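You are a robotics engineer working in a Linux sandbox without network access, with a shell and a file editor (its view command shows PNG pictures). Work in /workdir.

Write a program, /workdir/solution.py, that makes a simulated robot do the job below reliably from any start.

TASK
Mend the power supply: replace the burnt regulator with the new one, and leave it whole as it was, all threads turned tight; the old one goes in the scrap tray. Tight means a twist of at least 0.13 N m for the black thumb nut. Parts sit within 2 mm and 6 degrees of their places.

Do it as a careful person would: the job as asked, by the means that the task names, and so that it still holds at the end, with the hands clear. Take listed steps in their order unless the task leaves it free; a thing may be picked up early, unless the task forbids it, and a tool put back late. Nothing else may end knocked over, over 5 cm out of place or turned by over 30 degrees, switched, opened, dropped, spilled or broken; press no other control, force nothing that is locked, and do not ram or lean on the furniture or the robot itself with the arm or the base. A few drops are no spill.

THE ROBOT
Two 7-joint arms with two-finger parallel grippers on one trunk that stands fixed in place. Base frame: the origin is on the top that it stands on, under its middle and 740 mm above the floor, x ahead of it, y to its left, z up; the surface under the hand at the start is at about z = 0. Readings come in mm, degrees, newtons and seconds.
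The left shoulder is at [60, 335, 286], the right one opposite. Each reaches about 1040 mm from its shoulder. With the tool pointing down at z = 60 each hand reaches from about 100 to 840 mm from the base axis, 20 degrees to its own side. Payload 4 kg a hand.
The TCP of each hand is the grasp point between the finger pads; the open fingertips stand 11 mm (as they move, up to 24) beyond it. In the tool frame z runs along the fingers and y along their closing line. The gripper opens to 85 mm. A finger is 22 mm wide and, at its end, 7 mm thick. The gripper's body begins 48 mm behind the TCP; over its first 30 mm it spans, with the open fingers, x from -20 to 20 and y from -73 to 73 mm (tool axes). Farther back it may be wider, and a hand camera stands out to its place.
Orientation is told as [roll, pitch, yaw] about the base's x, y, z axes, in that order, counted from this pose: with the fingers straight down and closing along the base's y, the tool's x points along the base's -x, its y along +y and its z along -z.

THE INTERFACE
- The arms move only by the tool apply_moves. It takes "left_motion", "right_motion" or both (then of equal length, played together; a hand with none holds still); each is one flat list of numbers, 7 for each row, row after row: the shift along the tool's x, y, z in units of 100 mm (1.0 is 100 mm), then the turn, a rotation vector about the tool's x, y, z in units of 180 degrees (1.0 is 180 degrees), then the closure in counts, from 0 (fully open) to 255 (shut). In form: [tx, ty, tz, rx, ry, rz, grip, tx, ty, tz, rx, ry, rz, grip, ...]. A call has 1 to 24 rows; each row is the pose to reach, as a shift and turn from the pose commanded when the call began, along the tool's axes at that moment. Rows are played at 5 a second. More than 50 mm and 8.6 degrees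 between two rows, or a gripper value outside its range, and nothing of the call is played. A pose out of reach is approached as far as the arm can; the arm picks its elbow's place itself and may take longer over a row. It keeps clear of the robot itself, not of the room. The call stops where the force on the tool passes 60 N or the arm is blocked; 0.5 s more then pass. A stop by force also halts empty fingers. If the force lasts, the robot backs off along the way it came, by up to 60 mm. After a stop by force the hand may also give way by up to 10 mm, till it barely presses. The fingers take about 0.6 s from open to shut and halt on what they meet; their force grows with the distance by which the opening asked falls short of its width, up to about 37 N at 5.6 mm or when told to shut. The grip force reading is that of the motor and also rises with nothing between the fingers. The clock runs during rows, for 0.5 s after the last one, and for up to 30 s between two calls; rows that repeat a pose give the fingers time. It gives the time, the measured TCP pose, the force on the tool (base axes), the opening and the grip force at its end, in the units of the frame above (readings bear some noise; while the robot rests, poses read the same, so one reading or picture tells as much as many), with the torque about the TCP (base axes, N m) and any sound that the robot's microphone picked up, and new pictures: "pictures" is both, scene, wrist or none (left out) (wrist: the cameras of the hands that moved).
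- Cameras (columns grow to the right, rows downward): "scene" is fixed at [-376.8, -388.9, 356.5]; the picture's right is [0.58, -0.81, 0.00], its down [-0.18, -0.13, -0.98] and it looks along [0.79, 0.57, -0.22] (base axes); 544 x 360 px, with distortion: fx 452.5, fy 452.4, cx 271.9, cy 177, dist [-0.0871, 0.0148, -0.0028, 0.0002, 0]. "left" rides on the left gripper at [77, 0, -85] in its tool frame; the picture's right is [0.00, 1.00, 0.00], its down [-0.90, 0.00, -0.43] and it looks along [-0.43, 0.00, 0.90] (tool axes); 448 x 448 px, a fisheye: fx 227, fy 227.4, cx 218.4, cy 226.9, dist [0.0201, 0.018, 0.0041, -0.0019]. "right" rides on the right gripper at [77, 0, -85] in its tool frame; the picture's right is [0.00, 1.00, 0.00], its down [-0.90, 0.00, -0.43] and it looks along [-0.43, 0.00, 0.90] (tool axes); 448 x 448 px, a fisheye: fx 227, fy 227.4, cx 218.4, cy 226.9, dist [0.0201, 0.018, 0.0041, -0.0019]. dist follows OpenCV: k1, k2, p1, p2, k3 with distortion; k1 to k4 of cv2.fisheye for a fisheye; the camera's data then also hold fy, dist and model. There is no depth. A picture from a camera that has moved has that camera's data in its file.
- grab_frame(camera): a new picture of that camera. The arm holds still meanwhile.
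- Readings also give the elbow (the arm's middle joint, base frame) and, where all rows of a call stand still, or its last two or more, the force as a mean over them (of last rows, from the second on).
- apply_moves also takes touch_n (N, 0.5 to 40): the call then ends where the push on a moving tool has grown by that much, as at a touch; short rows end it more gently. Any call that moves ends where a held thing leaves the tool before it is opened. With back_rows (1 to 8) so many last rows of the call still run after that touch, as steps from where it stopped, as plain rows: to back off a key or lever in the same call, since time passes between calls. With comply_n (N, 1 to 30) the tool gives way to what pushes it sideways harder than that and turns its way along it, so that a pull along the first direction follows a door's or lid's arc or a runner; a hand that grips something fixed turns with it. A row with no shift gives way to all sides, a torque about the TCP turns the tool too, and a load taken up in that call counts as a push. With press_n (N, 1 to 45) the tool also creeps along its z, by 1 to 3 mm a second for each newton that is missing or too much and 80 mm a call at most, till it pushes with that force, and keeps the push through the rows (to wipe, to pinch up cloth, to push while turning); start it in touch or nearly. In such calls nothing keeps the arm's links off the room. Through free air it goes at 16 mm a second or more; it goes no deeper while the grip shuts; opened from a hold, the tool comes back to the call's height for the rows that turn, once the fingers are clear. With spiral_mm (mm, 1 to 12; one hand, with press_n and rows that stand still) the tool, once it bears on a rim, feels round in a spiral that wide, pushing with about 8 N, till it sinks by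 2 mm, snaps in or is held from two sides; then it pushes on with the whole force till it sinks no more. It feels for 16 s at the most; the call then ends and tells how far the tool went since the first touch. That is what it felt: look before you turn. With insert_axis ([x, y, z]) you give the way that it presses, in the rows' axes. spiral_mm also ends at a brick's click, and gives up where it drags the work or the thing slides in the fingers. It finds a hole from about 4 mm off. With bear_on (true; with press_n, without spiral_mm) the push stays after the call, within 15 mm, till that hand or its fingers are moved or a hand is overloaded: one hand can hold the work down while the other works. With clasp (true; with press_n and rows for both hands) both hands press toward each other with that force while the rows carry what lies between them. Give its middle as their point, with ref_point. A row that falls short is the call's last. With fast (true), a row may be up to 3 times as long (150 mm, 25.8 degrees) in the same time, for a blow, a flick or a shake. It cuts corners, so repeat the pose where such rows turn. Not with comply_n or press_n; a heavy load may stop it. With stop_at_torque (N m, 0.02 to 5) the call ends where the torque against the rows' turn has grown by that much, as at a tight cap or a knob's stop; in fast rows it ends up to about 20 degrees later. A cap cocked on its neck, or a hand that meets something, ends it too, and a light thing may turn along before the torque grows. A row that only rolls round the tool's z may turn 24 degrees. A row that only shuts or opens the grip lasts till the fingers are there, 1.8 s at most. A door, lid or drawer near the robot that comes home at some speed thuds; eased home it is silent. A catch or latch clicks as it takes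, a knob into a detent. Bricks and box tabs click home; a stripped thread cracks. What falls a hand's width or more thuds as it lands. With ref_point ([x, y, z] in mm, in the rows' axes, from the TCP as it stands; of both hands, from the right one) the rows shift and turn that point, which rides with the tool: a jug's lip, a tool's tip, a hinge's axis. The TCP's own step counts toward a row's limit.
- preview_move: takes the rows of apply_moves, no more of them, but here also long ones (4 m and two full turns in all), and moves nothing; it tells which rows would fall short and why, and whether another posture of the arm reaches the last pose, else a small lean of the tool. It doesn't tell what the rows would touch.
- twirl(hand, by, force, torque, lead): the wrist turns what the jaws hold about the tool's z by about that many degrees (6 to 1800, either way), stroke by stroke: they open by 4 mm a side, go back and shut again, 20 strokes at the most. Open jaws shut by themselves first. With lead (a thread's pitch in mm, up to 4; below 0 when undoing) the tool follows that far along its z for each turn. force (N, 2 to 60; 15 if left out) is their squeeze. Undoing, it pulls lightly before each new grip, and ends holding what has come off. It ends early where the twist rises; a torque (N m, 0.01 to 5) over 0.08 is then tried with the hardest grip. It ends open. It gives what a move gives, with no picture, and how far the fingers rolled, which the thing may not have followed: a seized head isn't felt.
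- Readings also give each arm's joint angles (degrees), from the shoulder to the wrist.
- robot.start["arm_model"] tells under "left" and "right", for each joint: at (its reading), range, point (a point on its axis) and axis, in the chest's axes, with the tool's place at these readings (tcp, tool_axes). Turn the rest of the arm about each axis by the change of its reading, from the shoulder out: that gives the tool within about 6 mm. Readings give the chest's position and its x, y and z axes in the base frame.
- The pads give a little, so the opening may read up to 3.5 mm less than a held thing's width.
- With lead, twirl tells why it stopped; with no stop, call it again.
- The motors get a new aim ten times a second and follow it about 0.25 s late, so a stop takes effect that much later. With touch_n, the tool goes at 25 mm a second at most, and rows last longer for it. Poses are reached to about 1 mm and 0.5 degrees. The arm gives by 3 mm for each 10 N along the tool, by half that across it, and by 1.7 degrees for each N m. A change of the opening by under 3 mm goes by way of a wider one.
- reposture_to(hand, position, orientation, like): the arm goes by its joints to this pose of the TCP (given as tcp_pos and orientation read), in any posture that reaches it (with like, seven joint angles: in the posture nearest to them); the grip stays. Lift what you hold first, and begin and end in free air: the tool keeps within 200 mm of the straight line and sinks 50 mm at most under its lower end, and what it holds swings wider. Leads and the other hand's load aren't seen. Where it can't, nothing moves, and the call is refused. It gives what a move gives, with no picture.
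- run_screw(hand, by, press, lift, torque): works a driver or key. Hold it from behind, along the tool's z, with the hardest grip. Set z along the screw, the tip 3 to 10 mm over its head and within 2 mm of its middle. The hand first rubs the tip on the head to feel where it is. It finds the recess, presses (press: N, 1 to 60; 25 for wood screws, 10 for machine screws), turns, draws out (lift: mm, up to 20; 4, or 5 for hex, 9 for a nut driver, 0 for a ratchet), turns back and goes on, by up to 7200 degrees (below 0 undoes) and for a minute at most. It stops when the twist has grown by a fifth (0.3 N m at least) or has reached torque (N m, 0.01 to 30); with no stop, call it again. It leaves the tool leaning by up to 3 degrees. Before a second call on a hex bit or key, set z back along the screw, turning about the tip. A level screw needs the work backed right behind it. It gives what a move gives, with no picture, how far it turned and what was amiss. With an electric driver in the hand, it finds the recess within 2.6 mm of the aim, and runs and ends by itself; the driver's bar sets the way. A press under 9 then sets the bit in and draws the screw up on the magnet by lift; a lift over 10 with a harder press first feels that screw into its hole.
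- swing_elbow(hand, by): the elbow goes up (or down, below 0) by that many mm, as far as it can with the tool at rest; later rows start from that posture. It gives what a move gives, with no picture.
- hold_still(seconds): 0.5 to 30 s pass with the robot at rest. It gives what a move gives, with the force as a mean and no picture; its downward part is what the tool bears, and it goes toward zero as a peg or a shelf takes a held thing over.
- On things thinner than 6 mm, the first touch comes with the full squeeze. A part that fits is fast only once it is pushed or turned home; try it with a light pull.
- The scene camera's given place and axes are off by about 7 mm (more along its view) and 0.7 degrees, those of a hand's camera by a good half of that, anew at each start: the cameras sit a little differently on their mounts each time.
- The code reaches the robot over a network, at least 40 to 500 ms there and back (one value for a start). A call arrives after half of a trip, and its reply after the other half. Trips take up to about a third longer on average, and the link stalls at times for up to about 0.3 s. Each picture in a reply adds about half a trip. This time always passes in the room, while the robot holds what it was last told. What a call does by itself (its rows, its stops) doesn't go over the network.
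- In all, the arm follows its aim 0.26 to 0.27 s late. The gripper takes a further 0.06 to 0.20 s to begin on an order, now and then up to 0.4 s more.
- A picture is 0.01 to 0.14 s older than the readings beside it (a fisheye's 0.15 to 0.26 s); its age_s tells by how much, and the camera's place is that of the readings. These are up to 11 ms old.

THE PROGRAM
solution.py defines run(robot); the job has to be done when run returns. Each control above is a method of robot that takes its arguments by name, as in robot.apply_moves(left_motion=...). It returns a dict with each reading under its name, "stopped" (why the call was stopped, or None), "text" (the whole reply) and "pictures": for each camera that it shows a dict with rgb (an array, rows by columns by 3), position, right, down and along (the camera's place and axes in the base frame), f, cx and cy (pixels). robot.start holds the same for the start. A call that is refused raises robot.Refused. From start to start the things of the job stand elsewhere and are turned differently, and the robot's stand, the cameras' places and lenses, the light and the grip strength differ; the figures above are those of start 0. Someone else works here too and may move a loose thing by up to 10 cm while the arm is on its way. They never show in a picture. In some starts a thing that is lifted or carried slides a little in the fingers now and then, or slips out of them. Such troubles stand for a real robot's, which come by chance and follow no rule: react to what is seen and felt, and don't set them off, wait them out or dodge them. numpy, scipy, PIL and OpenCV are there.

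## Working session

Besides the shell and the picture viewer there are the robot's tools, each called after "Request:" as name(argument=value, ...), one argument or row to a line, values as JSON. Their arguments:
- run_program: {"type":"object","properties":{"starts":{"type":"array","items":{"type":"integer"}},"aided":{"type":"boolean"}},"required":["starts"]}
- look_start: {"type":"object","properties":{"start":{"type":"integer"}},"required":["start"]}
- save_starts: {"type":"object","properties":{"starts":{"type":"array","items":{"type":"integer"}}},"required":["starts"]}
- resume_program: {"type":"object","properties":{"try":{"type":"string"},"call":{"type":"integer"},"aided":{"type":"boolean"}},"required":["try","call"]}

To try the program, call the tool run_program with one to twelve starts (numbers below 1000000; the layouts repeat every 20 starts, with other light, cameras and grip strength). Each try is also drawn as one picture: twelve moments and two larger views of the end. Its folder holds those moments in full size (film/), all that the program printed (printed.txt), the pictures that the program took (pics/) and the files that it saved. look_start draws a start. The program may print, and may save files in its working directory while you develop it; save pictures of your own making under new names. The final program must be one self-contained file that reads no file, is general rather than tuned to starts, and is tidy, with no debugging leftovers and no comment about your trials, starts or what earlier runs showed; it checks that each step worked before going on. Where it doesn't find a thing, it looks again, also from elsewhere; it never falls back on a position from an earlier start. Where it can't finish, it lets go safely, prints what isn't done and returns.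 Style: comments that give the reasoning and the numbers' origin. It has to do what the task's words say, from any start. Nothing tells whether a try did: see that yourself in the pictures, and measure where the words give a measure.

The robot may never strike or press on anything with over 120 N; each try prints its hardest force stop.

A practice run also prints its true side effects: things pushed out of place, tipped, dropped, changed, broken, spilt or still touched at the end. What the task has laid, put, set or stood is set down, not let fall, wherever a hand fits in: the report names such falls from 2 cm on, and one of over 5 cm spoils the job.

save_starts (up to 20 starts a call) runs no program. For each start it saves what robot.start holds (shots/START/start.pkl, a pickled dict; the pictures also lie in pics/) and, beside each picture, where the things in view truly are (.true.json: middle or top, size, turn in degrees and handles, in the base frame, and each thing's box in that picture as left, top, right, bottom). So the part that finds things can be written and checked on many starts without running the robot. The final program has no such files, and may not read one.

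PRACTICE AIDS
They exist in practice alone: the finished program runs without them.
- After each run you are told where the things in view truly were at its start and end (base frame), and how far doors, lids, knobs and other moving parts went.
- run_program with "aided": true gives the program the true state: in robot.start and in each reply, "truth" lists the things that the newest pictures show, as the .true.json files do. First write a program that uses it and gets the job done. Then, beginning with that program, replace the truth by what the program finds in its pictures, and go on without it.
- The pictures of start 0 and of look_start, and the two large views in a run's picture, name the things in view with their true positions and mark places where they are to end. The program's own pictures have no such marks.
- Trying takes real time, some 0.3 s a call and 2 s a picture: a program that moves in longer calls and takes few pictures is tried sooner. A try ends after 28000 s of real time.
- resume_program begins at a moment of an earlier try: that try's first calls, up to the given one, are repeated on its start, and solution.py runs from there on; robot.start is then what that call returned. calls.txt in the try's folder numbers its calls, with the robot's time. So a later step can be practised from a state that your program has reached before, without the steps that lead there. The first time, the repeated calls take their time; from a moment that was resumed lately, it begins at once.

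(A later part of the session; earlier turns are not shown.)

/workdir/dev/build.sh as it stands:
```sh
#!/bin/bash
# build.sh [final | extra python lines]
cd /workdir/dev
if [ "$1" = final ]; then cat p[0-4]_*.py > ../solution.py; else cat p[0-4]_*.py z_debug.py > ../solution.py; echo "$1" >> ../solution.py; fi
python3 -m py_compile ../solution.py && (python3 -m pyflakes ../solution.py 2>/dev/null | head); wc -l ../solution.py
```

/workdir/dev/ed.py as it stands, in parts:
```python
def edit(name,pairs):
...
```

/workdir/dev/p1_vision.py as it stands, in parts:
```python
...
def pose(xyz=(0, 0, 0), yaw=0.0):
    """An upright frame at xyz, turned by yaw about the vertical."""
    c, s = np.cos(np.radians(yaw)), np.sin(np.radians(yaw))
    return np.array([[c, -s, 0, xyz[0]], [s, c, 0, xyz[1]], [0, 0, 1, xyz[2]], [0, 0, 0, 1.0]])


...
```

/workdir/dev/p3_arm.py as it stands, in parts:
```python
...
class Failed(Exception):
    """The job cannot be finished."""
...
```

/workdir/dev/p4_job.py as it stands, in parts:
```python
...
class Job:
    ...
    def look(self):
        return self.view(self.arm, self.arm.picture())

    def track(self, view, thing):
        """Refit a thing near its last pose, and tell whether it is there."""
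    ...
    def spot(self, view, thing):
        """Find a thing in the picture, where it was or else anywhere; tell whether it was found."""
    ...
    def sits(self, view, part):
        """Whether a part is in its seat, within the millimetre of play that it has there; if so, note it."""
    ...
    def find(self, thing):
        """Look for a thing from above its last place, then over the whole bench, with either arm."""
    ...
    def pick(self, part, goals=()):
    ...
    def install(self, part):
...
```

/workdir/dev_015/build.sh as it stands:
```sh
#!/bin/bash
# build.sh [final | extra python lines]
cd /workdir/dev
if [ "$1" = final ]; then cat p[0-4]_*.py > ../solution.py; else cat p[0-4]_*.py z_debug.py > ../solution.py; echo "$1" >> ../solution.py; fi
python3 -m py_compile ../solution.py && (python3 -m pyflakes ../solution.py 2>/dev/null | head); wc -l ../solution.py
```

```bash
cd /workdir/dev; cat p4_job.py
```

```text
# --------------------------------------------------------------------------
# The job
# --------------------------------------------------------------------------

PITCH = 0.8  # of the studs' thread: a nut rises 5 mm in its six and a bit turns
THREAD = 5.0
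COLUMNS = [(0, 0), (60, 335), (60, -335)]  # where the robot's mast and arms stand
TIGHT = 0.22  # N m, with a good margin over the 0.13 that is asked and the sensor's noise of 0.02


def hand_points(grip):
    """The outline of the open fingertips, their links, the gripper's body and the camera (tool frame)."""
    opening = grip.width + PLAY
    rims = [(11, opening / 2 + 8, tip_reach(opening)), (14, opening / 2 + 30, -15), (20, 73, -48)]
    points = [(sx * x, sy * y, z) for x, y, z in rims for sx in (-1, 1) for sy in (-1, 1)]
    return np.array(points + [(100, -25, -70), (100, 25, -70)])


class Job:
    def __init__(self, robot):
        self.robot = robot
        self.arms = [Arm(robot, "right"), Arm(robot, "left")]
        self.arm = None
        self.nuts = [Nut("first nut", 52), Nut("second nut", -52)]
        self.stack = [Sink(), Fan(), Cover()]
        self.burnt, self.new, self.tray = Regulator(burnt=True), Regulator(burnt=False), Tray()
        self.parts = [self.burnt, self.new, *self.stack, *self.nuts]
        for part in self.parts:
            part.seated = part is not self.new
        self.case = Case(self.parts)
        self.bench = Bench()
        self.blocked = []  # tool poses that could not be reached for something in the way

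    def steps(self):
        yield "look over the bench", self.survey, ()
        for part in self.nuts + self.stack[::-1]:
            yield f"take off the {part.name}", self.take_off, (part,)
        yield "put the burnt regulator in the scrap tray", self.scrap, ()
        for part in [self.new] + self.stack:
            yield f"fit the {part.name}", self.install, (part,)
        for nut in self.nuts:
            yield f"screw the {nut.name} tight", self.fasten, (nut,)

    def attempt(self, step, arguments):
        """Every step starts from what is known at the time, so after an upset it is simply called again."""
        for _ in range(10):
            try:
                return step(*arguments)
            except Upset as upset:
                print(f"Trying again: {upset}.")
        raise Failed("the step went wrong ten times")

    # ---- seeing ----

    def things(self):
        """What stands on the bench, as far as is known. Seated and held parts have no pose of their own."""
        return [thing for thing in (self.case, self.tray, *self.parts) if thing.pose is not None and not thing.lost]

    def view(self, arm, picture):
        hiders = {thing: (thing.shape, thing.pose) for thing in self.things()}
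        hiders[arm] = (hand_shape(arm.gap), arm.tool)
        if arm.part:
            hiders[arm.part] = (arm.part.shape, arm.tool @ arm.held)
        view = View(picture, arm.mount, hiders, arm.mat)
        arm.mat = view.mat
        if arm.tool[2, 3] > CARRY:  # lower down, the hand's own shadow darkens the mat too much
            self.bench.update(view)
        return view

    def look(self):
        return self.view(self.arm, self.arm.picture())

    def track(self, view, thing):
        """Refit a thing near its last pose, and tell whether it is there."""
        if thing.pose is None or thing.lost:
            return False
        flat = tilt_of(thing.pose) < 0.01
        found = best_fit(view, thing, thing.pose, (FLAT if view.mount.any() else ROUGH) if flat else FREE)
        unmoved = apart(found.pose, thing.pose) < 2  # a fit that confirms the last one needs less proof
        T = thing.recognise(view, found.pose) if found.score > thing.sure - 0.15 * unmoved else None
        if T is not None:
            thing.pose = upright(T, thing.pose[2, 3]) if flat else T
        return T is not None

    def spot(self, view, thing):
        """Find a thing in the picture, where it was or else anywhere; tell whether it was found."""
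        if self.track(view, thing):
            return True
        spread = FLAT if view.mount.any() else ROUGH
        twins = [other for other in self.things() if type(other) is type(thing) and other is not thing]
        for guess in search(view, thing):
            starts = [fit([view], thing, guess @ pose(yaw=yaw), spread, reaches=(8, 4)).pose for yaw in (0, 90)]
            found = max((best_fit(view, thing, start, spread) for start in starts), key=lambda found: found.score)
            T = thing.recognise(view, found.pose) if found.score > thing.sure else None
            if T is not None and on_mat(view, thing, T) and all(apart(T, twin.pose) > 15 for twin in twins):
                thing.pose, thing.lost = upright(T), False
                return True
        return False

    def sits(self, view, part):
        """Whether a part is in its seat, within the millimetre of play that it has there; if so, note it."""
        seat = self.case.seat_of(part)
        found = fit([view], part, seat, (0.5, 0.5, 0, 0, 0, 0.5), reaches=(2.5, 2))
        if found.score > part.sure and apart(found.pose, seat) < 1.8:
            part.pose, part.seated, part.lost = None, True, False
            self.case.rebuild()
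        return part.seated

    def find(self, thing):
        """Look for a thing from above its last place, then over the whole bench, with either arm."""
        for arm in self.free_arms():
            self.use(arm)
            if not arm.part:
                arm.opening = 85
            stands = [tool_pose((x, y * arm.sign, 330), 90 * arm.sign) for x, y in ((290, 80), (240, -150), (400, 300))]
            if thing.pose is not None:
                stands = [arm.facing((*thing.pose[:2, 3], z), turn) for z, turn in ((200, -70), (270, 70))] + stands
            for stand in stands:
                if arm.reaches(stand):
                    arm.travel(stand)
                    if self.spot(self.look(), thing):
                        return
        raise Failed(f"the {thing.name} is nowhere to be seen")

    def sight(self, thing):
        """Check from here that a thing is where the step was planned for, and return the picture."""
        planned, view = thing.pose, self.look()
        if not self.spot(view, thing):
            self.find(thing)
        elif apart(planned, thing.pose) < 20 and abs(wrap(yaw_of(planned) - yaw_of(thing.pose))) < 15:
            return view
        raise Upset(f"the {thing.name} was not where it was last seen")

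    def measure(self, view, spread=None):
        """Refit the held part, which may have slid in the fingers or been pushed up between them."""
        arm, part = self.arm, self.arm.part
        spread = spread or (part.play_in_hand if arm.grip.plain else SLID)
        found = best_fit(view, part, arm.tool @ arm.held, spread, drops=(0, 4, -4))
        if found.score > 0.5:
            arm.held = inv(arm.tool) @ found.pose

    def calibrate(self, thing):
        """Find the camera's true place on the hand: only then do views from all round agree on a thing."""
        arm, views, poses = self.arm, [], []
        for turn, z in ((-120, 185), (-40, 270), (40, 270), (120, 185)):
            stands = [arm.facing((*thing.pose[:2, 3], height), share * turn) for share, height in ((1, z), (0.8, z), (0.6, 200))]
            stand = next(filter(arm.reaches, stands), None)
            if stand is not None:
                arm.travel(stand)
                view = self.look()
                if self.spot(view, thing):
                    views.append(view)
                    poses.append((thing.pose, arm.tool))
        if len(views) < 3:
            self.find(thing)
            raise Upset(f"the {thing.name} was not seen from all round")
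        # A first guess: the camera's sideways error shifts each view's result along the hand's axes.
        system = np.vstack([np.hstack([np.eye(2), -tool[:2, :2]]) for _, tool in poses])
        x, y, *error = np.linalg.lstsq(system, np.concatenate([T[:2, 3] for T, _ in poses]), rcond=None)[0]
        arm.mount[:3] += views[-1].given[:3, :3].T @ arm.tool[:3, :3] @ np.r_[error, 0]
        found = fit(views, thing, pose((x, y, 0), yaw_of(thing.pose)), reaches=(6, 4, 2.5, 2), calibrate=True)
        if min(fit([view], thing, found.pose, (0.3, 0.3, 0, 0, 0, 0.2), (2,)).score for view in views) < thing.sure:
            arm.mount[:] = 0
            raise Upset("the views do not agree")
        thing.pose, arm.calibrated = found.pose, True
        return views

    # ---- choosing arms, grips and spots ----

    def free_arms(self):
        """The arms that may work next, the working one first."""
        return [self.arm] + [arm for arm in self.arms if arm is not self.arm and not self.arm.part]

    def use(self, arm):
        if arm is not self.arm:
            next(other for other in self.arms if other is not arm).park()
            self.arm = arm

    def handiest(self, routes):
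        """Of several (grip, tool poses in turn), the one in reach with the easiest wrist and the most room."""
        room = self.bench.room(self.things())

        def cost(route):
            grip, tools = route
            turns = np.abs([self.arm.turn_at(T) for T in tools])
            cramped = sum(np.maximum(15 - room(apply(T, hand_points(grip))), 0).sum() for T in tools)
            return (0.1 * turns + np.maximum(turns - 100, 0)).sum() + 3 * cramped + 180 - tilt_of(tools[0])

        return next((route for route in sorted(routes, key=cost)[:6] if self.arm.reaches(*route[1])), None)

    def free_spot(self, goal):
        """A pose on the bench for the held part: near the case, with room for it and the hand. If it
        is to go on to a goal out of this arm's reach, where the other arm reaches, and turned its way."""
        arm, part = self.arm, self.arm.part
        hand = inv(arm.held)
        points = np.vstack([part.foot(), apply(hand, hand_points(arm.grip))])
        room = self.bench.room(self.things())
        places = cells_at(0)[::4, ::4].reshape(-1, 3)
        places = places[sum(each.strain(places) for each in ([arm] if goal is None else self.arms)) == 0]
        by_column = sum(np.maximum(200 - np.linalg.norm(places[:, :2] - xy, axis=1), 0) for xy in COLUMNS)
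        spots = []
        for yaw in range(0, 360, 30):
            clear = room(places[:, None] + apply(pose(yaw=yaw), points)).min(1)
            turn = np.abs(wrap(yaw + yaw_of(hand) - arm.bearing(places) - 180))
            cost = np.linalg.norm(places - self.case.pose[:3, 3], axis=1) + 5 * np.maximum(45 - clear, 0) + 0.3 * turn
            cost += 2 * by_column + (0 if goal is None else abs(wrap(yaw_of(goal) - yaw)))
            spots += [(cost[i], yaw, *places[i]) for i in np.flatnonzero((clear >= 12) & (turn < 125))]
        for _, yaw, *place in sorted(spots)[:400:20]:
            if arm.reaches(pose(place, yaw) @ hand):
                return pose(place, yaw)
        raise Failed(f"there is no room on the bench for the {part.name}")

    # ---- picking up and setting down ----

    def pose_of(self, part):
        return self.case.seat_of(part) if part.seated else part.pose

    def choose_grip(self, part, goals):
        """Take the arm and the grip that reach both the part and a goal, or failing that the part.
        Grips that have met something, or would by the map, come last."""
        T = self.pose_of(part)
        room = self.bench.room(self.things(), but=self.case if part.seated else part)
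        grips = [grip for grip in part.grips() if grip.plain or not part.seated]
        untried = [grip for grip in grips if all(np.abs(untwist(inv(T @ grip.pose) @ met)).max() > 8 for met in self.blocked)]
        roomy = [grip for grip in untried if room(apply(T @ grip.pose, hand_points(grip))).min() > 0]
        plain = [grip for grip in roomy if grip.plain]
        for choice, ends in ((plain, [[goal] for goal in goals]), (plain, [[]]), (roomy, [[]]), (untried, [[]]), (grips, [[]])):
            routes = [(grip, [place @ grip.pose for place in (T, *end)]) for grip in choice for end in ends]
            for arm in self.free_arms():
                if routes and max(arm.strain(tool[:2, 3]) for tool in routes[0][1]) < 90:
                    self.use(arm)
                    route = self.handiest(routes)
                    if route:
                        return route[0]
        raise Failed(f"the {part.name} is out of reach")

    def reach_round(self, part, grip):
        """Bring the open fingers round a part, checking on the way down that it is still there."""
        arm, thing = self.arm, self.case if part.seated else part
        arm.grip, arm.opening = grip, grip.width + PLAY
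        over = part.size[2] + 12 - apply(grip.pose, hand_points(grip))[:, 2].min()
        arm.travel(self.pose_of(part) @ grip.pose)
        self.sight(thing)
        self.blocked.append(self.pose_of(part) @ grip.pose)
        arm.descend(shifted(self.pose_of(part) @ grip.pose, dz=over))
        before = self.pose_of(part)
        if not self.track(self.look(), thing) or np.abs(untwist(inv(before) @ self.pose_of(part))).max() > 6:
            raise Upset(f"the {thing.name} has moved")
        arm.align(shifted(self.pose_of(part) @ grip.pose, dz=over), tolerance=1.5)
        arm.descend(self.pose_of(part) @ grip.pose)
        self.blocked.pop()

    def take_hold(self, part, held):
        self.arm.part, self.arm.held = part, held
        part.pose, part.seated = None, False
        self.case.rebuild()

    def pick(self, part, goals=()):
        if part.lost:
            self.find(part)
        grip = self.choose_grip(part, goals)
        arm = self.arm
        if not arm.calibrated:
            self.calibrate(self.case if part.seated else part)
        self.reach_round(part, grip)
        arm.align(self.pose_of(part) @ grip.pose, tolerance=0.6 if part.seated or isinstance(part, Nut) else 1.2)
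        arm.close()
        miss = untwist(inv(self.pose_of(part) @ grip.pose) @ arm.tool)
        self.take_hold(part, inv(grip.pose @ twist(miss * [1, 0, 1, 0, 1, 0])))  # the pads centre and square it

    def bring(self, part, goals):
        """Carry a part to above the handiest of its goal poses, and return that one. What one arm
        or one grip cannot do alone goes by way of a spot on the bench."""
        if self.arm.part is not part:
            self.pick(part, goals)
        arm = self.arm
        arm.rise()
        route = arm.grip.plain and self.handiest([(arm.grip, [goal @ inv(arm.held)]) for goal in goals])
        if not route:
            self.set_aside(goals[0] if arm.grip.plain else None)
            raise Upset(f"the {part.name} needs another grip")
        arm.travel(route[1][0])
        return route[1][0] @ arm.held

    def release(self, T):
        """Let go of the held part, which stands at T, and draw the hand straight up."""
        arm = self.arm
        part, arm.part = arm.part, None
        part.pose = T
        arm.open()
        arm.rise()

    def set_down(self, goal):
        arm, part = self.arm, self.arm.part
        arm.descend(shifted(goal, dz=12) @ inv(arm.held))
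        if not arm.feel(shifted(goal, dz=-10) @ inv(arm.held)):
            raise Upset(f"nothing bears the {part.name}")
        self.release(upright(arm.tool @ arm.held, goal[2, 3]))
        self.sight(part)

    def set_aside(self, goal=None):
        arm = self.arm
        arm.rise()
        spot = self.free_spot(goal)
        for _ in range(3):  # the picture from above the spot may show that it is no longer free
            arm.travel(spot @ inv(arm.held))
            self.measure(self.look())
            if self.bench.room(self.things())(apply(spot, arm.part.foot())).min() >= 9:
                return self.set_down(spot)
            spot = self.free_spot(goal)
        raise Upset("the spots on the bench were taken")

    # ---- the nuts ----

    def longest_stroke(self, nut):
        """Half of the longest turn that the wrist can make over a nut's stud."""
        place = (self.case.seat_of(nut) @ nut.grips()[0].pose)[:3, 3]
        for arm in self.free_arms():
            self.use(arm)
            for half in (130, 100, 70, 45):
                if arm.reaches(arm.facing(place, -half), arm.facing(place, half)):
                    return half
        raise Failed(f"the wrist cannot turn the {nut.name}")

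    def nut_grip(self, nut, turn, risen):
        """The tool's pose, in the frame of a nut's seat, when the nut has risen so far on its stud."""
        seat = self.case.seat_of(nut)
        return inv(seat) @ self.arm.facing((seat @ pose((0, 0, risen)) @ nut.grips()[0].pose)[:3, 3], turn)

    def on_thread(self):
        """Pull at the gripped nut. The arm gives 3 mm for 10 N and scatters by 1 mm, so a thread
        that holds shows within 6 mm. Otherwise the nut is free, and has been lifted by that much."""
        return any(self.arm.pull(rise) > 2.5 for rise in (2, 2, 2))

    def unscrew(self, nut):
        half = self.longest_stroke(nut)
        arm = self.arm
        if not arm.calibrated:
            self.calibrate(self.case)
        lead = PITCH * 2 * half / 360
        self.reach_round(nut, Grip(self.nut_grip(nut, -half, nut.risen), 22, True))
        for _ in range(int(2 * THREAD / lead)):
            arm.align(self.case.seat_of(nut) @ self.nut_grip(nut, -half, nut.risen), tolerance=1.0)
            arm.close()
            if not arm.roll(2 * half, rise=lead):
                arm.open()
                raise Upset("the hand was stopped")
            nut.risen = min(nut.risen + lead, THREAD)
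            level = arm.aim[2, 3]
            if not self.on_thread():
                return self.take_hold(nut, inv(nut.grips()[0].pose))
            arm.open()
            arm.roll(-2 * half, rise=level - arm.aim[2, 3])
        raise Failed(f"the {nut.name} does not come off")

    def start_thread(self, nut):
        """Set a nut on its stud and turn it until the thread holds it; only then may the fingers open."""
        if self.arm.part is not nut:
            self.bring(nut, [self.case.seat_of(nut) @ pose(yaw=yaw) for yaw in range(0, 360, 45)])
        arm, half = self.arm, self.longest_stroke(nut)
        turned = upright(self.case.seat_of(nut) @ self.nut_grip(nut, -half / 2, 0) @ arm.held)
        self.aim_over_seat(nut, yaw_of(turned) - yaw_of(self.case.pose))
        if not arm.feel(shifted(arm.aim, dz=-nut.lead - 6)):
            raise Upset("the nut did not meet its stud")
        if nut.tried:
            arm.spiral()
        nut.tried = True
        arm.roll(1.5 * half, press_n=5)  # backwards first: that squares the nut and finds the thread's start
        arm.roll(-2 * half, press_n=5, stop_at_torque=TIGHT)
        if not self.on_thread():
            raise Upset("the thread did not catch")
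        nut.seated, nut.risen, arm.part = True, THREAD - PITCH * 2 * half / 360, None
        self.case.rebuild()
        arm.open()
        return half

    def fasten(self, nut):
        if nut.seated:
            half = self.longest_stroke(nut)
            self.reach_round(nut, Grip(self.nut_grip(nut, half, nut.risen), 22, True))
        else:
            half = self.start_thread(nut)
        arm, lead = self.arm, PITCH * 2 * half / 360
        for _ in range(int(2 * THREAD / lead)):
            self.regrip(nut, half)
            seated = not arm.roll(-2 * half, rise=-min(lead, nut.risen), stop_at_torque=0.1)
            nut.risen = max(nut.risen - lead, 0)
            arm.open()
            if seated:
                # The last twist goes slowly, so that the late stop does not overstrain the thread.
                self.regrip(nut, 30)
                tight = not arm.roll(-70, step=3, stop_at_torque=TIGHT)
                arm.open()
                if tight:
                    return self.check_nut(nut)
        raise Failed(f"the {nut.name} does not get tight")

    def regrip(self, nut, turn):
        arm = self.arm
        goal = self.case.seat_of(nut) @ self.nut_grip(nut, turn, nut.risen)
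        arm.roll(turn - arm.turn_at(arm.aim), rise=goal[2, 3] - arm.aim[2, 3])
        arm.align(goal, tolerance=1.0)
        arm.close()

    def check_nut(self, nut):
        """A nut that binds before it is down on the cover is cross-threaded."""
        self.arm.rise()
        view = self.sight(self.case)
        del view.hiders[self.case]
        seat = self.case.seat_of(nut)
        found = max((fit([view], nut, shifted(seat, dz=dz), (0.3, 0.3, 5, 0, 0, 0)) for dz in (0, 2, 4)), key=lambda found: found.score)
        if found.pose[2, 3] - seat[2, 3] > 2.5:
            raise Failed(f"the {nut.name} binds before it is down")

    # ---- the steps ----

    def survey(self):
        wanted = (self.case, self.new, self.tray)
        if self.arm is None:
            for arm in self.arms:
                view = self.view(arm, self.robot.start["pictures"][arm.side])
                for thing in wanted:
                    if thing.pose is None:
                        self.spot(view, thing)

        def effort(arm):
            """Most of the work is at the case, so that counts most."""
            return sum(weight * arm.strain(thing.pose[:2, 3]) for weight, thing in zip((3, 1, 1), wanted) if thing.pose is not None)

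        for thing in wanted:
            if thing.pose is None:
                self.use(min(self.arms, key=effort))
                self.find(thing)
        self.use(min(self.arms, key=effort))
        self.case.find_front(self.calibrate(self.case))

    def take_off(self, part):
        if part.seated and isinstance(part, Nut):
            self.unscrew(part)
        elif part.seated:
            self.pick(part)
        elif self.arm.part is not part:
            self.find(part)
            if part.pose[2, 3] < 1:
                return
            self.pick(part)
        self.set_aside()

    def scrap(self):
        part, tray = self.burnt, self.tray
        if part.lost:
            self.find(part)
        if part.pose is None or np.any(np.abs(apply(inv(tray.pose), part.pose[:3, 3])[:2]) > (45, 35)):
            goal = self.bring(part, [tray.pose @ pose((0, 0, tray.floor), yaw) for yaw in range(0, 360, 45)])
            self.measure(self.sight(tray))
            self.set_down(pose((*tray.pose[:2, 3], tray.floor), yaw_of(goal)))

    def aim_over_seat(self, part, yaw=0.0):
        """Bring the held part to just above its guides, measuring it and the case in the same pictures."""
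        arm = self.arm

        def over_seat(clearance):
            return self.case.seat_of(part) @ pose((0, 0, part.lead + clearance), yaw) @ inv(arm.held)

        arm.travel(over_seat(0))
        self.measure(self.sight(self.case))
        arm.align(arm.above(over_seat(0)), tolerance=1.5)
        arm.descend(over_seat(9))
        view = self.look()
        self.track(view, self.case)  # the cover hides too much of the case; then the last fit stands
        self.measure(view)
        arm.align(over_seat(3))

    def install(self, part):
        self.bring(part, [self.case.seat_of(part)])
        arm = self.arm
        self.aim_over_seat(part)
        arm.feel(shifted(arm.aim, dz=-part.lead - 7))
        for spirals in range(3):  # the cover has two sets of guides: the rails, then the studs
            self.measure(self.look(), SLID)
            if (arm.tool @ arm.held)[2, 3] < part.seat[2] + 2.5:
                break
            if spirals == 2:
                raise Upset(f"the {part.name} does not go home")
            arm.spiral()
        self.release(arm.tool @ arm.held)
        view = self.look()
        self.track(view, self.case)
        if not self.sits(view, part):
            part.lost = True
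            raise Upset(f"the {part.name} does not sit right")

    def let_go(self):
        """Leave the bench safe: set down what is held, and lift the hand clear."""
        arm = self.arm
        if arm.part:
            try:
                self.set_aside()
            except (Upset, Failed, self.robot.Refused):
                if arm.part:
                    arm.feel(shifted(arm.aim, dz=-(arm.tool @ arm.held)[2, 3] - 5), step=4)
                    self.release(arm.tool @ arm.held)
        if arm.opening == 0:
            arm.open()
        arm.rise(280)


def run(robot):
    job = Job(robot)
    to_do = list(job.steps())
    try:
        while to_do:
            job.attempt(*to_do[0][1:])
            del to_do[0]
        print("Done: the new regulator is in, the supply is closed, and the burnt one is in the scrap tray.")
    except (Failed, robot.Refused) as trouble:
        print(f"Stopped: {trouble}. Not done: {'; '.join(name for name, *_ in to_do)}.")
    try:
        job.let_go()
    except (Upset, robot.Refused) as trouble:
        print(f"The hand is not clear: {trouble}.")
```

```bash
cd /workdir/dev; cat z_debug.py; cat x_drop.py; cat lk.py; cat tools.py; cat lg.sh; cat ed.py; ls ../runs; nproc; free -g
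```

```text
# ======================= development only =======================
import builtins, pickle, time, os, traceback
_log=open('log.txt','w'); _S=dict(n=0,t=0,truth=[],pic=None,t0=time.time(),base=0)
def log(*a): builtins.print(f"[{_S['n']} {_S['t']:.0f}]",*a,file=_log); _log.flush()
def print(*a): builtins.print(f"[{_S['n']}]",*a); log('PRINT',*a)
def P(T): return None if T is None else ' '.join(f'{v:.1f}' for v in np.r_[T[:3,3],yaw_of(T),tilt_of(T)])
class Spy:
    def __init__(s,r): s._r=r; s.start=r.start; s.Refused=r.Refused
    def __getattr__(s,name):
        f=getattr(s._r,name)
        def g(**k):
            _S['n']+=1
            if name=='apply_moves' and _S.get('inject'):
                r=_S['inject'](s,k)
                if r: return r
            try: r=f(**k)
            except s.Refused as e: log('REFUSED',name,e); raise
            _S['t']=r.get('t',_S['t'])
            if name=='grab_frame': _S['truth']=r.get('truth',[])
            if name=='preview_move' and 'every row' not in r['text']: log('  preview',r['text'][:170])
            if name=='apply_moves':
                side='left' if 'left_motion' in k else 'right'; o={a:b for a,b in k.items() if not a.endswith('motion')}
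                extra=[l for l in r['text'].split('\n') if not l.startswith(('left','right','chest','t:','stopped'))]
                if r['stopped'] or extra or 'spiral_mm' in o or 'stop_at_torque' in o:
                    log('  move',o,r[side+'_tcp_pos'],r[side+'_orientation'],'F',r[side+'_ft_force'],'T',r[side+'_torque'],'gap',r[side+'_finger_gap'],(r['stopped'] or '')[:75],*extra)
            return r
        return g
_NAMES={'power supply':'power supply case','new regulator':'regulator','cover':'supply cover','fan':'cooling fan','first nut':'black thumb nut','second nut':'black thumb nut'}
def tru(thing,T):
    c=[t for t in _S['truth'] if t['name']==_NAMES.get(thing.name,thing.name) and 'centre' in t]
    if not c or T is None: return ''
    t=min(c,key=lambda t:np.hypot(*(T[:2,3]-t['centre'][:2]))); xy=np.array(t['centre'][:2])
    if thing.name=='power supply': xy=xy+6*np.array([-np.sin(np.radians(t['yaw'])),np.cos(np.radians(t['yaw']))])
    return f"TRUE {xy.round(1)} z{t['foot_top_z'][0]} y{t['yaw']} t{t['tilt']}"
def _wrap(cls,name,after):
    f=getattr(cls,name)
    def g(s,*a,**k):
        r=f(s,*a,**k); after(s,r,*a,**k); return r
    setattr(cls,name,g)
_bf=best_fit; _fit=fit
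def fit(*a,**k):
    r=_fit(*a,**k); _S['raw']=r; return r
def best_fit(*a,**k):
    r=_bf(*a,**k); _S['fit']=r; return r
_wrap(Job,'track',lambda s,r,v,t: t.pose is not None and not t.lost and log(' track',t.name,r,f"{_S['fit'].score:.2f}" if 'fit' in _S else '',P(t.pose),tru(t,t.pose)))
_sp=Job.spot
def _spot(s,v,t):
    before=t.pose; r=_sp(s,v,t)
    if not r or before is None or apart(before,t.pose)>8: log(' spot',t.name,r,P(t.pose),tru(t,t.pose))
    return r
Job.spot=_spot
_wrap(Job,'measure',lambda s,r,v,*a: log(' measure',s.arm.part.name,f"{_S['fit'].score:.2f}",'held',s.arm.held[:3,3].round(1),P(s.arm.tool@s.arm.held),tru(s.arm.part,s.arm.tool@s.arm.held)))
_wrap(Job,'calibrate',lambda s,r,t: log(' calibrated',s.arm.side,s.arm.mount.round(2),P(t.pose),[round(fit([v],t,t.pose,reaches=(2,)).score,2) for v in r]))
_wrap(Job,'free_spot',lambda s,r,g: log(' free_spot',P(r)))
_wrap(Job,'take_hold',lambda s,r,p,g: log(' hold',p.name,s.arm.side,P(s.arm.tool),'turn',round(s.arm.turn_at(s.arm.tool)),'held',s.arm.held[:3,3].round(1),'gap',s.arm.gap,'F',s.arm.reading('ft_force')))
_wrap(Job,'longest_stroke',lambda s,r,n: log(' stroke',r))
_wrap(Job,'check_nut',lambda s,r,n: log(' check_nut'))
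_wrap(Arm,'pull',lambda s,r,d: log('  pull',round(r,1),s.reading('tcp_pos'),s.reading('ft_force')))
_wrap(Arm,'park',lambda s,r: log(' parked',s.side))
_wrap(Job,'sits',lambda s,r,v,p: log(' sits',p.name,r,f"{_S['raw'].score:.2f}",untwist(inv(s.case.seat_of(p))@_S['raw'].pose).round(1),tru(p,s.case.seat_of(p))))
_lk=Job.look
def _look(s):
    v=_lk(s); a=s.arm
    with open('looks.pkl','ab') as f: pickle.dump(dict(n=_S['n'],side=a.side,tool=a.tool,gap=a.gap,mount=a.mount.copy(),mat=a.mat,part=a.part and a.part.name,held=a.held,calibrated=a.calibrated,
        things={t.name:(t.pose,getattr(t,'seated',None),t.lost) for t in (s.case,s.tray,*s.parts)},truth=_S['truth']),f)
    return v
Job.look=_look
def _dump(job,name):
    r=job.robot; job.robot=None
    for a in job.arms: a.robot=None; rep=a.reply; a.reply={k:v for k,v in rep.items() if k!='pictures'}
    def flat(o): return {k:v for k,v in o.__dict__.items() if k not in('shape','parts','part')}
    d=dict(n=_S['n'],arms=[{**flat(a),'grip':a.grip and tuple(a.grip)} for a in job.arms],part=[job.parts.index(a.part) if a.part else None for a in job.arms],arm=job.arms.index(job.arm) if job.arm else None,
           things=[flat(t) for t in (job.case,job.tray,*job.parts)],bare=np.packbits(job.bench.bare))
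    pickle.dump(d,open(name,'wb')); job.robot=r
    for a in job.arms: a.robot=r
def _load(job,name):
    d=pickle.load(open(name,'rb')); _S['n']=d['n']
    for a,x,p in zip(job.arms,d['arms'],d['part']):
        a.__dict__.update(x); a.grip=a.grip and Grip(*a.grip); a.robot=job.robot; a.part=None if p is None else job.parts[p]
    job.arm=job.arms[d['arm']]
    for t,x in zip((job.case,job.tray,*job.parts),d['things']): t.__dict__.update(x)
    job.case.rebuild(); job.bench.bare=np.unpackbits(d['bare'])[:job.bench.bare.size].reshape(job.bench.bare.shape).astype(bool)
_steps=Job.steps
def steps(s):
    all_=list(_steps(s))
    _S['job']=s
    if RESUME: _load(s,RESUME[0])
    out=[]
    for i,(name,f,a) in enumerate(all_):
        if (RESUME and i<RESUME[1]) or i>LAST: continue
        def g(*a,i=i,name=name,f=f):
            log(f'STEP {i}',name,f'real {time.time()-_S["t0"]:.0f}'); _dump(s,f'state_{_S["n"]}_{i}.pkl'); return (HOOK.get(i) or f)(*((s,) if HOOK.get(i) else ()),*a)
        out.append((name,g,a))
    return out
Job.steps=steps
def plan_drop(mode,value):
    """let go when the load passes a height over its seat / a distance from its seat / after a time"""
    def inject(spy,k):
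        job=_S['job']; a=job.arm; key=a.side+'_motion'
        if not a.part or key not in k or 'press_n' in k: return
        rows=np.reshape(k[key],(-1,7)); Ts=[a.aim@a.held]+[a.aim@twist(r[:6]*ROW_UNITS)@a.held for r in rows]; seat=job.case.seat_of(a.part)
        q=[(T[2,3] if apart(T,seat)<6 else np.nan) if mode=='height' else apart(T,seat) for T in Ts]
        hit=[i for i in range(len(rows)) if (q[i]-value)*(q[i+1]-value)<0]
        if not hit: return
        i=hit[0]; rows=rows[:i+3].copy(); rows[max(i-1,0)+1 if i else 0:,6]=round((85-a.grip.width-12)*3); _S['inject']=None
        spy._r.apply_moves(**{key:[float(x) for x in rows.ravel()]}); _S['n']+=1
        r=spy._r.apply_moves(**{key:[0,0,0,0,0,0,255]}); _S['t']=r['t']; log('DROPPED',a.part.name,mode,round(value),P(Ts[i+1]))
        return {**r,'stopped':'the held thing left the tool'}
    _S['inject']=inject
RESUME=None; LAST=99; HOOK={}
_run=run
def run(robot):
    try: _run(Spy(robot))
    except Exception: log(traceback.format_exc()); raise
    log('END real',round(time.time()-_S['t0']))
def drop_test(job,part):
    rng=_S.setdefault('rng',np.random.default_rng(int(abs(job.robot.start['right_tcp_pos'][0]*1000+job.robot.start['left_tcp_pos'][1]*77))))
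    def true(part):
        c=[t for t in _S['truth'] if t['name']==_NAMES.get(part.name,part.name) and 'centre' in t]
        if isinstance(part,Nut) and len(c)==2:
            o=next(n for n in job.nuts if n is not part); oT=job.pose_of(o); c.sort(key=lambda t:-np.hypot(*(oT[:2,3]-t['centre'][:2])))
        return c[0] if c else None
    modes=['radius'] if isinstance(part,Nut) or rng.random()<0.3 else ['height','radius']
    for mode in modes:
        plan_drop(mode,rng.uniform(110,134) if mode=='height' else rng.uniform(5,90))
        try: job.take_off(part)
        except Upset as u: log('upset',u)
        if not part.lost: return
        a=job.arm; a.opening=85
        for z,turn in ((200,-70),(270,0),(200,70)):
            st=a.facing((*part.pose[:2,3],z),turn)
            if a.reaches(st): a.travel(st); v=job.look()
        t=true(part)
        if t is None: raise Failed('gone')
        rel=apply(inv(job.case.pose),t['centre']).round()
        log('LANDED',part.name,mode,'rel',rel,'foot/top',t['foot_top_z'],'yaw',round(wrap(t['yaw']-yaw_of(job.case.pose))),'tilt',t['tilt'])
        if t['foot_top_z'][0]<5: part.pose,part.lost=pose((*t['centre'][:2],0),t['yaw']),False; return
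        if isinstance(part,Nut) or not job.sits(v,part): raise Failed('on the case')
def HK(i): return lambda job,part=None: drop_test(job,part or job.burnt)
_first=None
def hook(i):
    def f(job,part=None):
        k=int(abs(job.robot.start['right_tcp_pos'][0]*10+job.robot.start['left_tcp_pos'][1]*10))%5
        if i<(1,2,3,4,4)[k]: return job.take_off(part)
        return drop_test(job,part or job.burnt)
    return f
HOOK={i:hook(i) for i in range(1,7)}; LAST=6
from tools import *
import pickle
from ds import picmap
class FakeRobot:
    start={f'{s}_{k}':v for s in('left','right') for k,v in dict(tcp_pos=[0,0,0],orientation=[0,0,0],finger_gap=85).items()}
NAMES={'power supply':'power supply case','new regulator':'regulator','cover':'supply cover','fan':'cooling fan','first nut':'black thumb nut','second nut':'black thumb nut'}
def looks(run):
    run=run if '/' in run else '/workdir/runs/'+run
    out={}; f=open(run+'/looks.pkl','rb'); pm=picmap(run)
    while True:
        try: d=pickle.load(f)
        except EOFError: break
        d['file']=pm[d['n']]; d['run']=os.path.basename(run); out[d['n']]=d
    return out
def rebuild(d,mount=None):
    job=Job(FakeRobot()); a=job.arm=next(a for a in job.arms if a.side==d['side'])
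    a.tool,a.gap,a.mount,a.mat,a.held,a.calibrated=d['tool'],d['gap'],np.array(d['mount'] if mount is None else mount,float),d['mat'],d['held'],d['calibrated']
    job.by={t.name:t for t in (job.case,job.tray,*job.parts)}
    for n,(p,s,l) in d['things'].items():
        t=job.by[n]; t.pose=p; t.lost=l
        if s is not None: t.seated=s
    a.part=job.by[d['part']] if d['part'] else None
    if a.part: a.grip=a.part.grips()[0]
    job.case.rebuild(); return job,job.view(a,load(d['file']))
def truth(d,name,near=None):
    c=[t for t in d['truth'] if t['name']==NAMES.get(name,name) and 'centre' in t]
    if not c: return None
    t=c[0] if near is None else min(c,key=lambda t:np.hypot(*(near[:2,3]-t['centre'][:2])))
    T=pose((*t['centre'][:2],t['foot_top_z'][0]),t['yaw'])
    return T@pose((0,6,0)) if name=='power supply' else T
import sys,glob,json,os
exec(''.join(open(f).read() for f in sorted(glob.glob('/workdir/dev/p[0-4]_*.py'))))
from geo import load, ortho
CAM=np.eye(4); CAM[:3,:3]=np.array([[0,1,0],[-0.9027,0,-0.4302],[-0.4302,0,0.9027]]).T; CAM[:3,3]=[77,0,-85]
def mkview(f,mount,gap=85,things=(),mat=None):
    p=load(f); v=View(p,np.array(mount,float),{},mat); v.tool=v.given@inv(CAM); v.hiders={'hand':(hand_shape(gap),v.tool),**{t:(t.shape,t.pose) for t in things}}; v.name=f; return v
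def draw(v,items,sc=3,crop=None,size=200):
    im=cv2.resize((255*(v.rgb[:,:,::-1]/255)**0.7).astype(np.uint8),None,fx=sc,fy=sc,interpolation=cv2.INTER_CUBIC)
    for thing,T in items:
        e=Edges(v,thing,T,2.5); miss,w=e.match(np.zeros(len(e.px)),1.0)
        for p,m,ww in zip(e.px,miss,w):
            cv2.circle(im,tuple(int(round(c)) for c in (p+0.5)*sc-0.5),1,(0,255,0) if abs(m)<0.8 and ww>0.3 else (0,0,255),-1)
    if crop is None:
        c=np.clip(v.project(items[0][1][:3,3]),size/2,448-size/2).astype(int); crop=(c[0]-size//2,c[1]-size//2,c[0]+size//2,c[1]+size//2)
    return im[crop[1]*sc:crop[3]*sc,crop[0]*sc:crop[2]*sc]
def tile(ims,cols,out='/workdir/pics/a.png'):
    H=max(i.shape[0] for i in ims);W=max(i.shape[1] for i in ims)
    ims=[np.pad(i,((0,H-i.shape[0]),(0,W-i.shape[1]),(0,0))) for i in ims]
    while len(ims)%cols: ims.append(np.zeros_like(ims[0]))
    cv2.imwrite(out,np.vstack([np.hstack(ims[i:i+cols]) for i in range(0,len(ims),cols)]))
def P(T): return np.r_[T[:3,3],yaw_of(T),tilt_of(T)].round(1).tolist()
np.set_printoptions(suppress=True,linewidth=170)
#!/bin/bash
# lg.sh run from to
awk -v a=${2:-0} -v b=${3:-99999} '{n=substr($1,2)+0; if(n>=a&&n<=b)print}' /workdir/runs/$1/log.txt | sed -E 's/stopped in row/row/; s/\((right|left) hand\): //; s/the force on the tool changed.*/touch/; s/the torque grew.*/torque/; s/ \(1 is at the shoulder\)//; s/; another posture.*/ AP/; s/hand would fall short: row [0-9, ]*//' | cut -c1-200
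def edit(name,pairs):
    p=open(name).read()
    for a,b in pairs:
        if isinstance(a,tuple):
            i=p.index(a[0]); j=p.index(a[1],i+1) if a[1] else len(p); p=p[:i]+b+p[j:]
        else:
            assert p.count(a)>=1,a; p=p.replace(a,b)
    open(name,'w').write(p)
002_start1
003_start9
004_start0
005_start0
006_start0
007_start0
008_start0
009_start0
010_start0
011_start0
012_start0
013_start0
013_start1
014_start0
015_start1
015_start2
015_start3
016_start0
016_start10
016_start14
016_start15
016_start18
016_start3
016_start5
016_start9
017_start21
017_start22
017_start23
017_start24
017_start26
017_start27
017_start28
017_start31
017_start32
017_start33
017_start36
017_start37
2
               total        used        free      shared  buff/cache   available
Mem:               3           0           3           0           0           3
Swap:              0           0           0
```

```bash
cd /workdir/runs; grep -l "slipped" */printed.txt | while read f; do echo $f; grep -n "slipped" $f; done; echo; ../dev/lg.sh 017_start36 150 200; echo; grep -B6 -A8 "slipped" 016_start10/log.txt | cut -c1-220; grep -B6 -A4 "slipped" 016_start14/log.txt | cut -c1-220
```

```text
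014_start0/printed.txt
5:[119] Trying again: the first nut slipped out.
016_start10/printed.txt
1:[269] Trying again: the new regulator slipped out.
016_start14/printed.txt
1:[204] Trying again: the fan slipped out.
017_start36/printed.txt
1:[165] Trying again: the second nut slipped out.

[153 308]   pull 4.4 [315.2, 243.4, 133.5] [-2.1, 2.0, -4.4]
[158 321]   pull -1.1 [316.4, 243.7, 135.9] [-0.8, -0.3, 0.9]
[159 322]   pull -0.0 [316.4, 244.0, 138.7] [1.1, 0.6, 0.1]
[160 323]   pull -0.0 [316.4, 243.8, 140.7] [0.6, -0.9, -0.2]
[160 323]  hold second nut right 316.4 243.8 140.7 16.0 179.5 turn 130 held [ 0.   0.  26.5] gap 21.9 F [0.6, -0.9, -0.2]
[162 324]  free_spot 408.0 56.0 0.0 120.0 0.0
[165 334]   move {} [407.5, 55.6, 161.1] [0.1, -0.2, 120.1] F [-1.1, 0.2, -0.7] T [-0.02, 0.0, -0.02] gap 0.3  heard: thud
[165 334] PRINT Trying again: the second nut slipped out.
[165 334] STEP 2 take off the second nut real 503
[170 337] STEP 3 take off the cover real 508
[175 342]  track power supply True 0.76 327.1 192.9 0.0 -78.8 0.0 TRUE [325.9 192.1] z0.0 y-79.0 t0
[178 344]  track power supply True 0.72 327.3 193.1 0.0 -78.7 0.0 TRUE [325.9 192.1] z0.0 y-79.0 t0
[184 352]  hold cover right 327.1 192.6 129.0 -168.7 179.9 turn -52 held [ 0.2  0.  81. ] gap 12.2 F [-0.1, 0.5, 0.1]
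[186 354]  free_spot 240.0 8.0 0.0 -30.0 0.0
[190 358]  measure cover 0.85 held [ 0.   0.7 80.8] 244.4 5.0 135.2 -29.9 0.4 TRUE [244.   5.] z134.0 y-30.0 t0
[192 366]   move {'touch_n': 4} [237.2, 9.1, 81.1] [0.0, 0.1, -119.7] F [0.3, -0.3, 0.0] T [-0.03, 0.05, 0.02] gap 12.2 row 7 touch
[196 370]  track cover True 0.91 237.8 9.6 0.0 -30.0 0.0 TRUE [237.   9.] z0.0 y-30.0 t0
[196 370] STEP 4 take off the fan real 538

[257 460]  track burnt regulator True 1.00 286.8 -104.2 4.0 -126.5 0.0 TRUE [ 286. -104.] z4.0 y-126.0 t0
[257 460] STEP 7 fit the new regulator real 626
[262 465]  track new regulator True 1.00 277.7 -248.3 0.0 -89.8 0.0 TRUE [ 277. -248.] z0.0 y-89.0 t0
[265 471]  track new regulator True 0.95 277.6 -248.9 0.0 -89.4 0.0 TRUE [ 277. -248.] z0.0 y-89.0 t0
[268 475]  hold new regulator right 277.9 -249.6 30.1 -89.3 179.9 turn 69 held [ 0.7  0.  30.1] gap 36.0 F [0.2, -0.7, -0.1]
[269 478]   move {} [277.9, -247.3, 146.9] [0.2, 0.0, -89.2] F [-0.6, -0.2, 1.1] T [0.0, -0.01, 0.02] gap 0.2 stopped in row 12 (right hand): the held thing left the tool; the commanded
[269 478] PRINT Trying again: the new regulator slipped out.
[269 478] STEP 7 fit the new regulator real 644
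[275 485]  track new regulator False 0.95 278.0 -246.6 116.8 -89.2 0.2 TRUE [ 292. -244.] z0.0 y-70.0 t0
[275 485]  spot new regulator True 293.4 -244.2 0.0 -70.5 0.0 TRUE [ 292. -244.] z0.0 y-70.0 t0
[280 496]  track new regulator True 1.00 293.3 -244.2 0.0 -70.3 0.0 TRUE [ 292. -244.] z0.0 y-70.0 t0
[283 502]  track new regulator True 1.00 293.4 -245.0 0.0 -70.8 0.0 TRUE [ 292. -244.] z0.0 y-70.0 t0
[286 506]  hold new regulator right 293.9 -244.9 29.8 -70.6 179.6 turn 88 held [-0.1  0.  29.8] gap 36.0 F [-0.2, -0.3, 0.5]
[294 515]  track power supply True 0.99 140.6 127.7 0.0 -105.0 0.0 TRUE [139.8 128.4] z0.0 y-105.0 t0
[294 515]  measure new regulator 0.88 held [ 1.1  0.  29.7] 141.9 129.0 135.8 -105.4 0.3 TRUE [142. 129.] z135.0 y-105.0 t1
[192 399]  track cover True 0.92 156.9 139.1 0.0 60.0 0.0 TRUE [158. 139.] z0.0 y60.0 t0
[192 399] STEP 4 take off the fan real 528
[197 405]  track power supply True 0.85 249.0 -73.8 0.0 -107.6 0.0 TRUE [250.7 -74.8] z0.0 y-107.0 t0
[200 409]  track power supply True 0.88 249.3 -73.8 0.0 -107.8 0.0 TRUE [250.7 -74.8] z0.0 y-107.0 t0
[203 414]  hold fan right 250.1 -73.8 107.4 -108.1 179.7 turn 18 held [-0.2  0.  24.4] gap 50.0 F [-0.3, -0.3, 2.5]
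[204 416]   move {} [249.4, -73.2, 158.9] [0.1, 0.1, -108.0] F [0.6, -1.0, 0.2] T [-0.01, 0.02, 0.0] gap 0.2 stopped in row 6 (right hand): the held thing left the tool; the commanded 
[204 416] PRINT Trying again: the fan slipped out.
[204 416] STEP 4 take off the fan real 545
[209 421]  track fan False 0.88 249.4 -73.3 134.5 -108.0 0.2 TRUE [250. -74.] z83.0 y-108.0 t0
[209 421]  spot fan False 249.4 -73.3 134.5 -108.0 0.2 TRUE [250. -74.] z83.0 y-108.0 t0
[214 430]  track fan False 0.24 249.4 -73.3 134.5 -108.0 0.2 TRUE [250. -74.] z83.0 y-108.0 t0
```

```bash
cd /workdir/runs; grep -h "DROPPED\|LANDED" 017_*/log.txt | cut -c1-200; ls 017_start36 | head -30; sed -n 160,170p 017_start36/calls.txt | cut -c1-250
```

```text
[169 336] DROPPED second nut radius 39 280.1 246.0 135.3 -10.6 0.1
[184 352] LANDED second nut radius rel [-21.  -2. 109.] foot/top [103.0, 115.0] yaw 155 tilt 0
[85 201] DROPPED first nut radius 6 369.6 182.8 135.6 -5.7 0.0
[101 224] LANDED first nut radius rel [190.  -5.  11.] foot/top [-4.0, 27.0] yaw 86 tilt 90
[167 389] DROPPED second nut radius 19 276.0 248.7 135.0 3.0 0.1
[182 410] LANDED second nut radius rel [-55. -26. 109.] foot/top [103.0, 115.0] yaw 169 tilt 0
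[179 390] DROPPED cover height 112 239.9 138.4 113.3 -119.5 0.0
[194 410] LANDED cover height rel [ 0.  0. 84.] foot/top [48.0, 120.0] yaw 1 tilt 0
[211 432] DROPPED cover radius 25 260.4 119.4 135.1 -127.3 0.1
[226 452] LANDED cover radius rel [ 15. 116.  36.] foot/top [-16.0, 89.0] yaw 5 tilt 164
[239 472] DROPPED fan height 124 239.8 137.6 124.6 -119.6 0.2
[254 489] LANDED fan height rel [ 1.  0. 91.] foot/top [83.0, 98.0] yaw 1 tilt 0
[269 511] DROPPED fan radius 45 191.9 147.9 135.3 -89.7 0.1
[284 530] LANDED fan radius rel [  43. -130.    8.] foot/top [0.0, 15.0] yaw 17 tilt 180
[297 551] DROPPED heat sink height 117 239.3 137.7 124.7 -119.6 0.2
[312 568] LANDED heat sink height rel [ -2. -34.  70.] foot/top [48.0, 93.0] yaw 3 tilt 21
[205 389] DROPPED fan height 114 289.2 229.1 124.5 -113.4 0.0
[220 403] LANDED fan height rel [-1.  1. 91.] foot/top [83.0, 98.0] yaw 0 tilt 0
[236 423] DROPPED fan radius 87 262.1 133.2 135.6 -150.4 0.1
[251 436] LANDED fan radius rel [163.  -3.   8.] foot/top [0.0, 15.0] yaw -169 tilt 180
[263 453] DROPPED heat sink height 123 288.6 229.1 124.4 -113.6 0.3
[278 467] LANDED heat sink height rel [-1.  1. 76.] foot/top [62.0, 90.0] yaw 1 tilt 0
[293 486] DROPPED heat sink radius 73 291.5 140.8 135.4 -122.8 0.0
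[308 500] LANDED heat sink radius rel [102.  38.  46.] foot/top [0.0, 91.0] yaw -45 tilt 54
[323 520] DROPPED burnt regulator radius 61 285.4 139.4 135.6 -115.4 0.1
[338 534] LANDED burnt regulator radius rel [312.  86.   7.] foot/top [0.0, 14.0] yaw 8 tilt 0
[184 364] DROPPED cover height 132 202.7 92.1 135.0 -66.3 0.1
[199 378] LANDED cover height rel [-1. -0. 84.] foot/top [48.0, 120.0] yaw 0 tilt 0
[218 402] DROPPED cover radius 48 229.9 44.9 135.0 -36.6 0.1
[233 417] LANDED cover radius rel [247.  90.  36.] foot/top [0.0, 72.0] yaw -153 tilt 180
[246 434] DROPPED fan height 112 204.0 92.2 114.1 -66.3 0.1
[261 449] LANDED fan height rel [-1. -1. 91.] foot/top [83.0, 98.0] yaw 0 tilt 0
[277 468] DROPPED fan radius 18 226.7 107.3 135.0 -73.0 0.0
[292 483] LANDED fan radius rel [-6. 12. 94.] foot/top [82.0, 105.0] yaw -5 tilt 9
[86 165] DROPPED first nut radius 41 249.9 -35.9 135.0 173.2 0.1
[101 180] LANDED first nut radius rel [ 49. -68.   6.] foot/top [0.0, 12.0] yaw -87 tilt 180
[164 310] DROPPED second nut radius 28 236.7 51.9 135.0 -142.5 0.1
[179 326] LANDED second nut radius rel [-37. -20. 109.] foot/top [103.0, 115.0] yaw 141 tilt 0
[91 173] DROPPED first nut radius 57 382.1 141.8 135.6 -87.9 0.1
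[107 191] LANDED first nut radius rel [ 15. -11. 114.] foot/top [103.0, 125.0] yaw -92 tilt 90
[178 374] DROPPED cover radius 81 412.6 182.4 135.0 23.0 0.0
[193 392] LANDED cover radius rel [188.  61.  58.] foot/top [-13.0, 129.0] yaw -166 tilt 138
[208 414] DROPPED fan radius 67 394.6 175.3 135.4 -40.8 0.0
[223 429] LANDED fan radius rel [ 51. -81.  25.] foot/top [0.0, 50.0] yaw 88 tilt 90
[235 449] DROPPED heat sink height 116 345.3 233.7 124.5 -21.5 0.1
[250 463] LANDED heat sink height rel [ 0.  1. 76.] foot/top [62.0, 90.0] yaw 0 tilt 0
[265 486] DROPPED heat sink radius 90 298.1 126.0 135.2 8.1 0.0
[280 501] LANDED heat sink radius rel [-71. -90.  14.] foot/top [-9.0, 37.0] yaw -179 tilt 169
[292 522] DROPPED burnt regulator height 130 345.1 234.6 135.0 -21.7 0.0
[307 537] LANDED burnt regulator height rel [ 1.  1. 55.] foot/top [48.0, 62.0] yaw 1 tilt 0
[322 560] DROPPED burnt regulator radius 14 361.1 214.8 135.3 -28.0 0.2
[337 575] LANDED burnt regulator radius rel [ 2. 11. 60.] foot/top [53.0, 67.0] yaw -28 tilt 0
[91 207] DROPPED first nut radius 78 286.4 -24.2 135.0 -52.0 0.1
[106 227] LANDED first nut radius rel [-32.  -6. 112.] foot/top [98.0, 126.0] yaw 119 tilt 38
[168 341] DROPPED second nut radius 83 283.7 168.1 135.0 -41.3 0.0
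[183 357] LANDED second nut radius rel [ 34.   9. 109.] foot/top [103.0, 115.0] yaw 129 tilt 0
[210 387] DROPPED fan height 121 327.0 193.2 124.6 -78.6 0.1
[225 401] LANDED fan height rel [-0. -1. 91.] foot/top [83.0, 98.0] yaw 0 tilt 0
[242 421] DROPPED fan radius 52 381.3 185.1 135.7 -125.4 0.0
[257 434] LANDED fan radius rel [ 16. 154.   8.] foot/top [0.0, 15.0] yaw 104 tilt 180
[270 450] DROPPED heat sink height 119 327.2 192.6 124.5 -78.8 0.1
[285 465] LANDED heat sink height rel [ 3. -1. 88.] foot/top [74.0, 102.0] yaw -1 tilt 0
[92 184] DROPPED first nut radius 76 235.2 91.6 135.5 -107.1 0.1
[107 199] LANDED first nut radius rel [20. 71.  6.] foot/top [0.0, 12.0] yaw 39 tilt 0
[173 340] DROPPED second nut radius 26 282.3 155.9 135.0 -30.0 0.1
[188 356] LANDED second nut radius rel [-45.  22. 109.] foot/top [103.0, 115.0] yaw 139 tilt 0
calls.txt
film
film.png
log.txt
looks.pkl
pics
printed.txt
solution.py
state_0_0.pkl
state_165_2.pkl
state_170_3.pkl
state_196_4.pkl
state_23_1.pkl
state_257_5.pkl
state_98_2.pkl
160 323.1 s apply_moves
161 324.3 s apply_moves
162 324.6 s preview_move
163 324.7 s preview_move
164 330.3 s apply_moves
165 333.5 s apply_moves
166 333.6 s preview_move
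167 333.7 s preview_move
168 335.9 s apply_moves
169 336.7 s apply_moves
170 336.8 s grab_frame
```

```bash
cd /workdir/dev; cat > e10.py <<'EOF'
from ed import edit
edit('p4_job.py',[
("""                    if self.spot(self.look(), thing):
                        return
        raise Failed(f"the {thing.name} is nowhere""","""                    view = self.look()
                    if self.spot(view, thing):
                        return
                    if thing.lost and not isinstance(thing, Nut) and self.track(view, self.case) and self.sits(view, thing):
                        return
        raise Failed(f"the {thing.name} is nowhere"""),
("""            self.find(part)
            if part.pose[2, 3] < 1:
                return
            self.pick(part)
""","""            self.find(part)
            if not part.seated:
                return
            self.pick(part)
"""),
("""    def install(self, part):
""","""    def install(self, part):
        if part.lost:
            self.find(part)
        if part.seated:
            return
"""),
])
EOF
python3 e10.py; ./build.sh ""
```

```text
1501 ../solution.py
```

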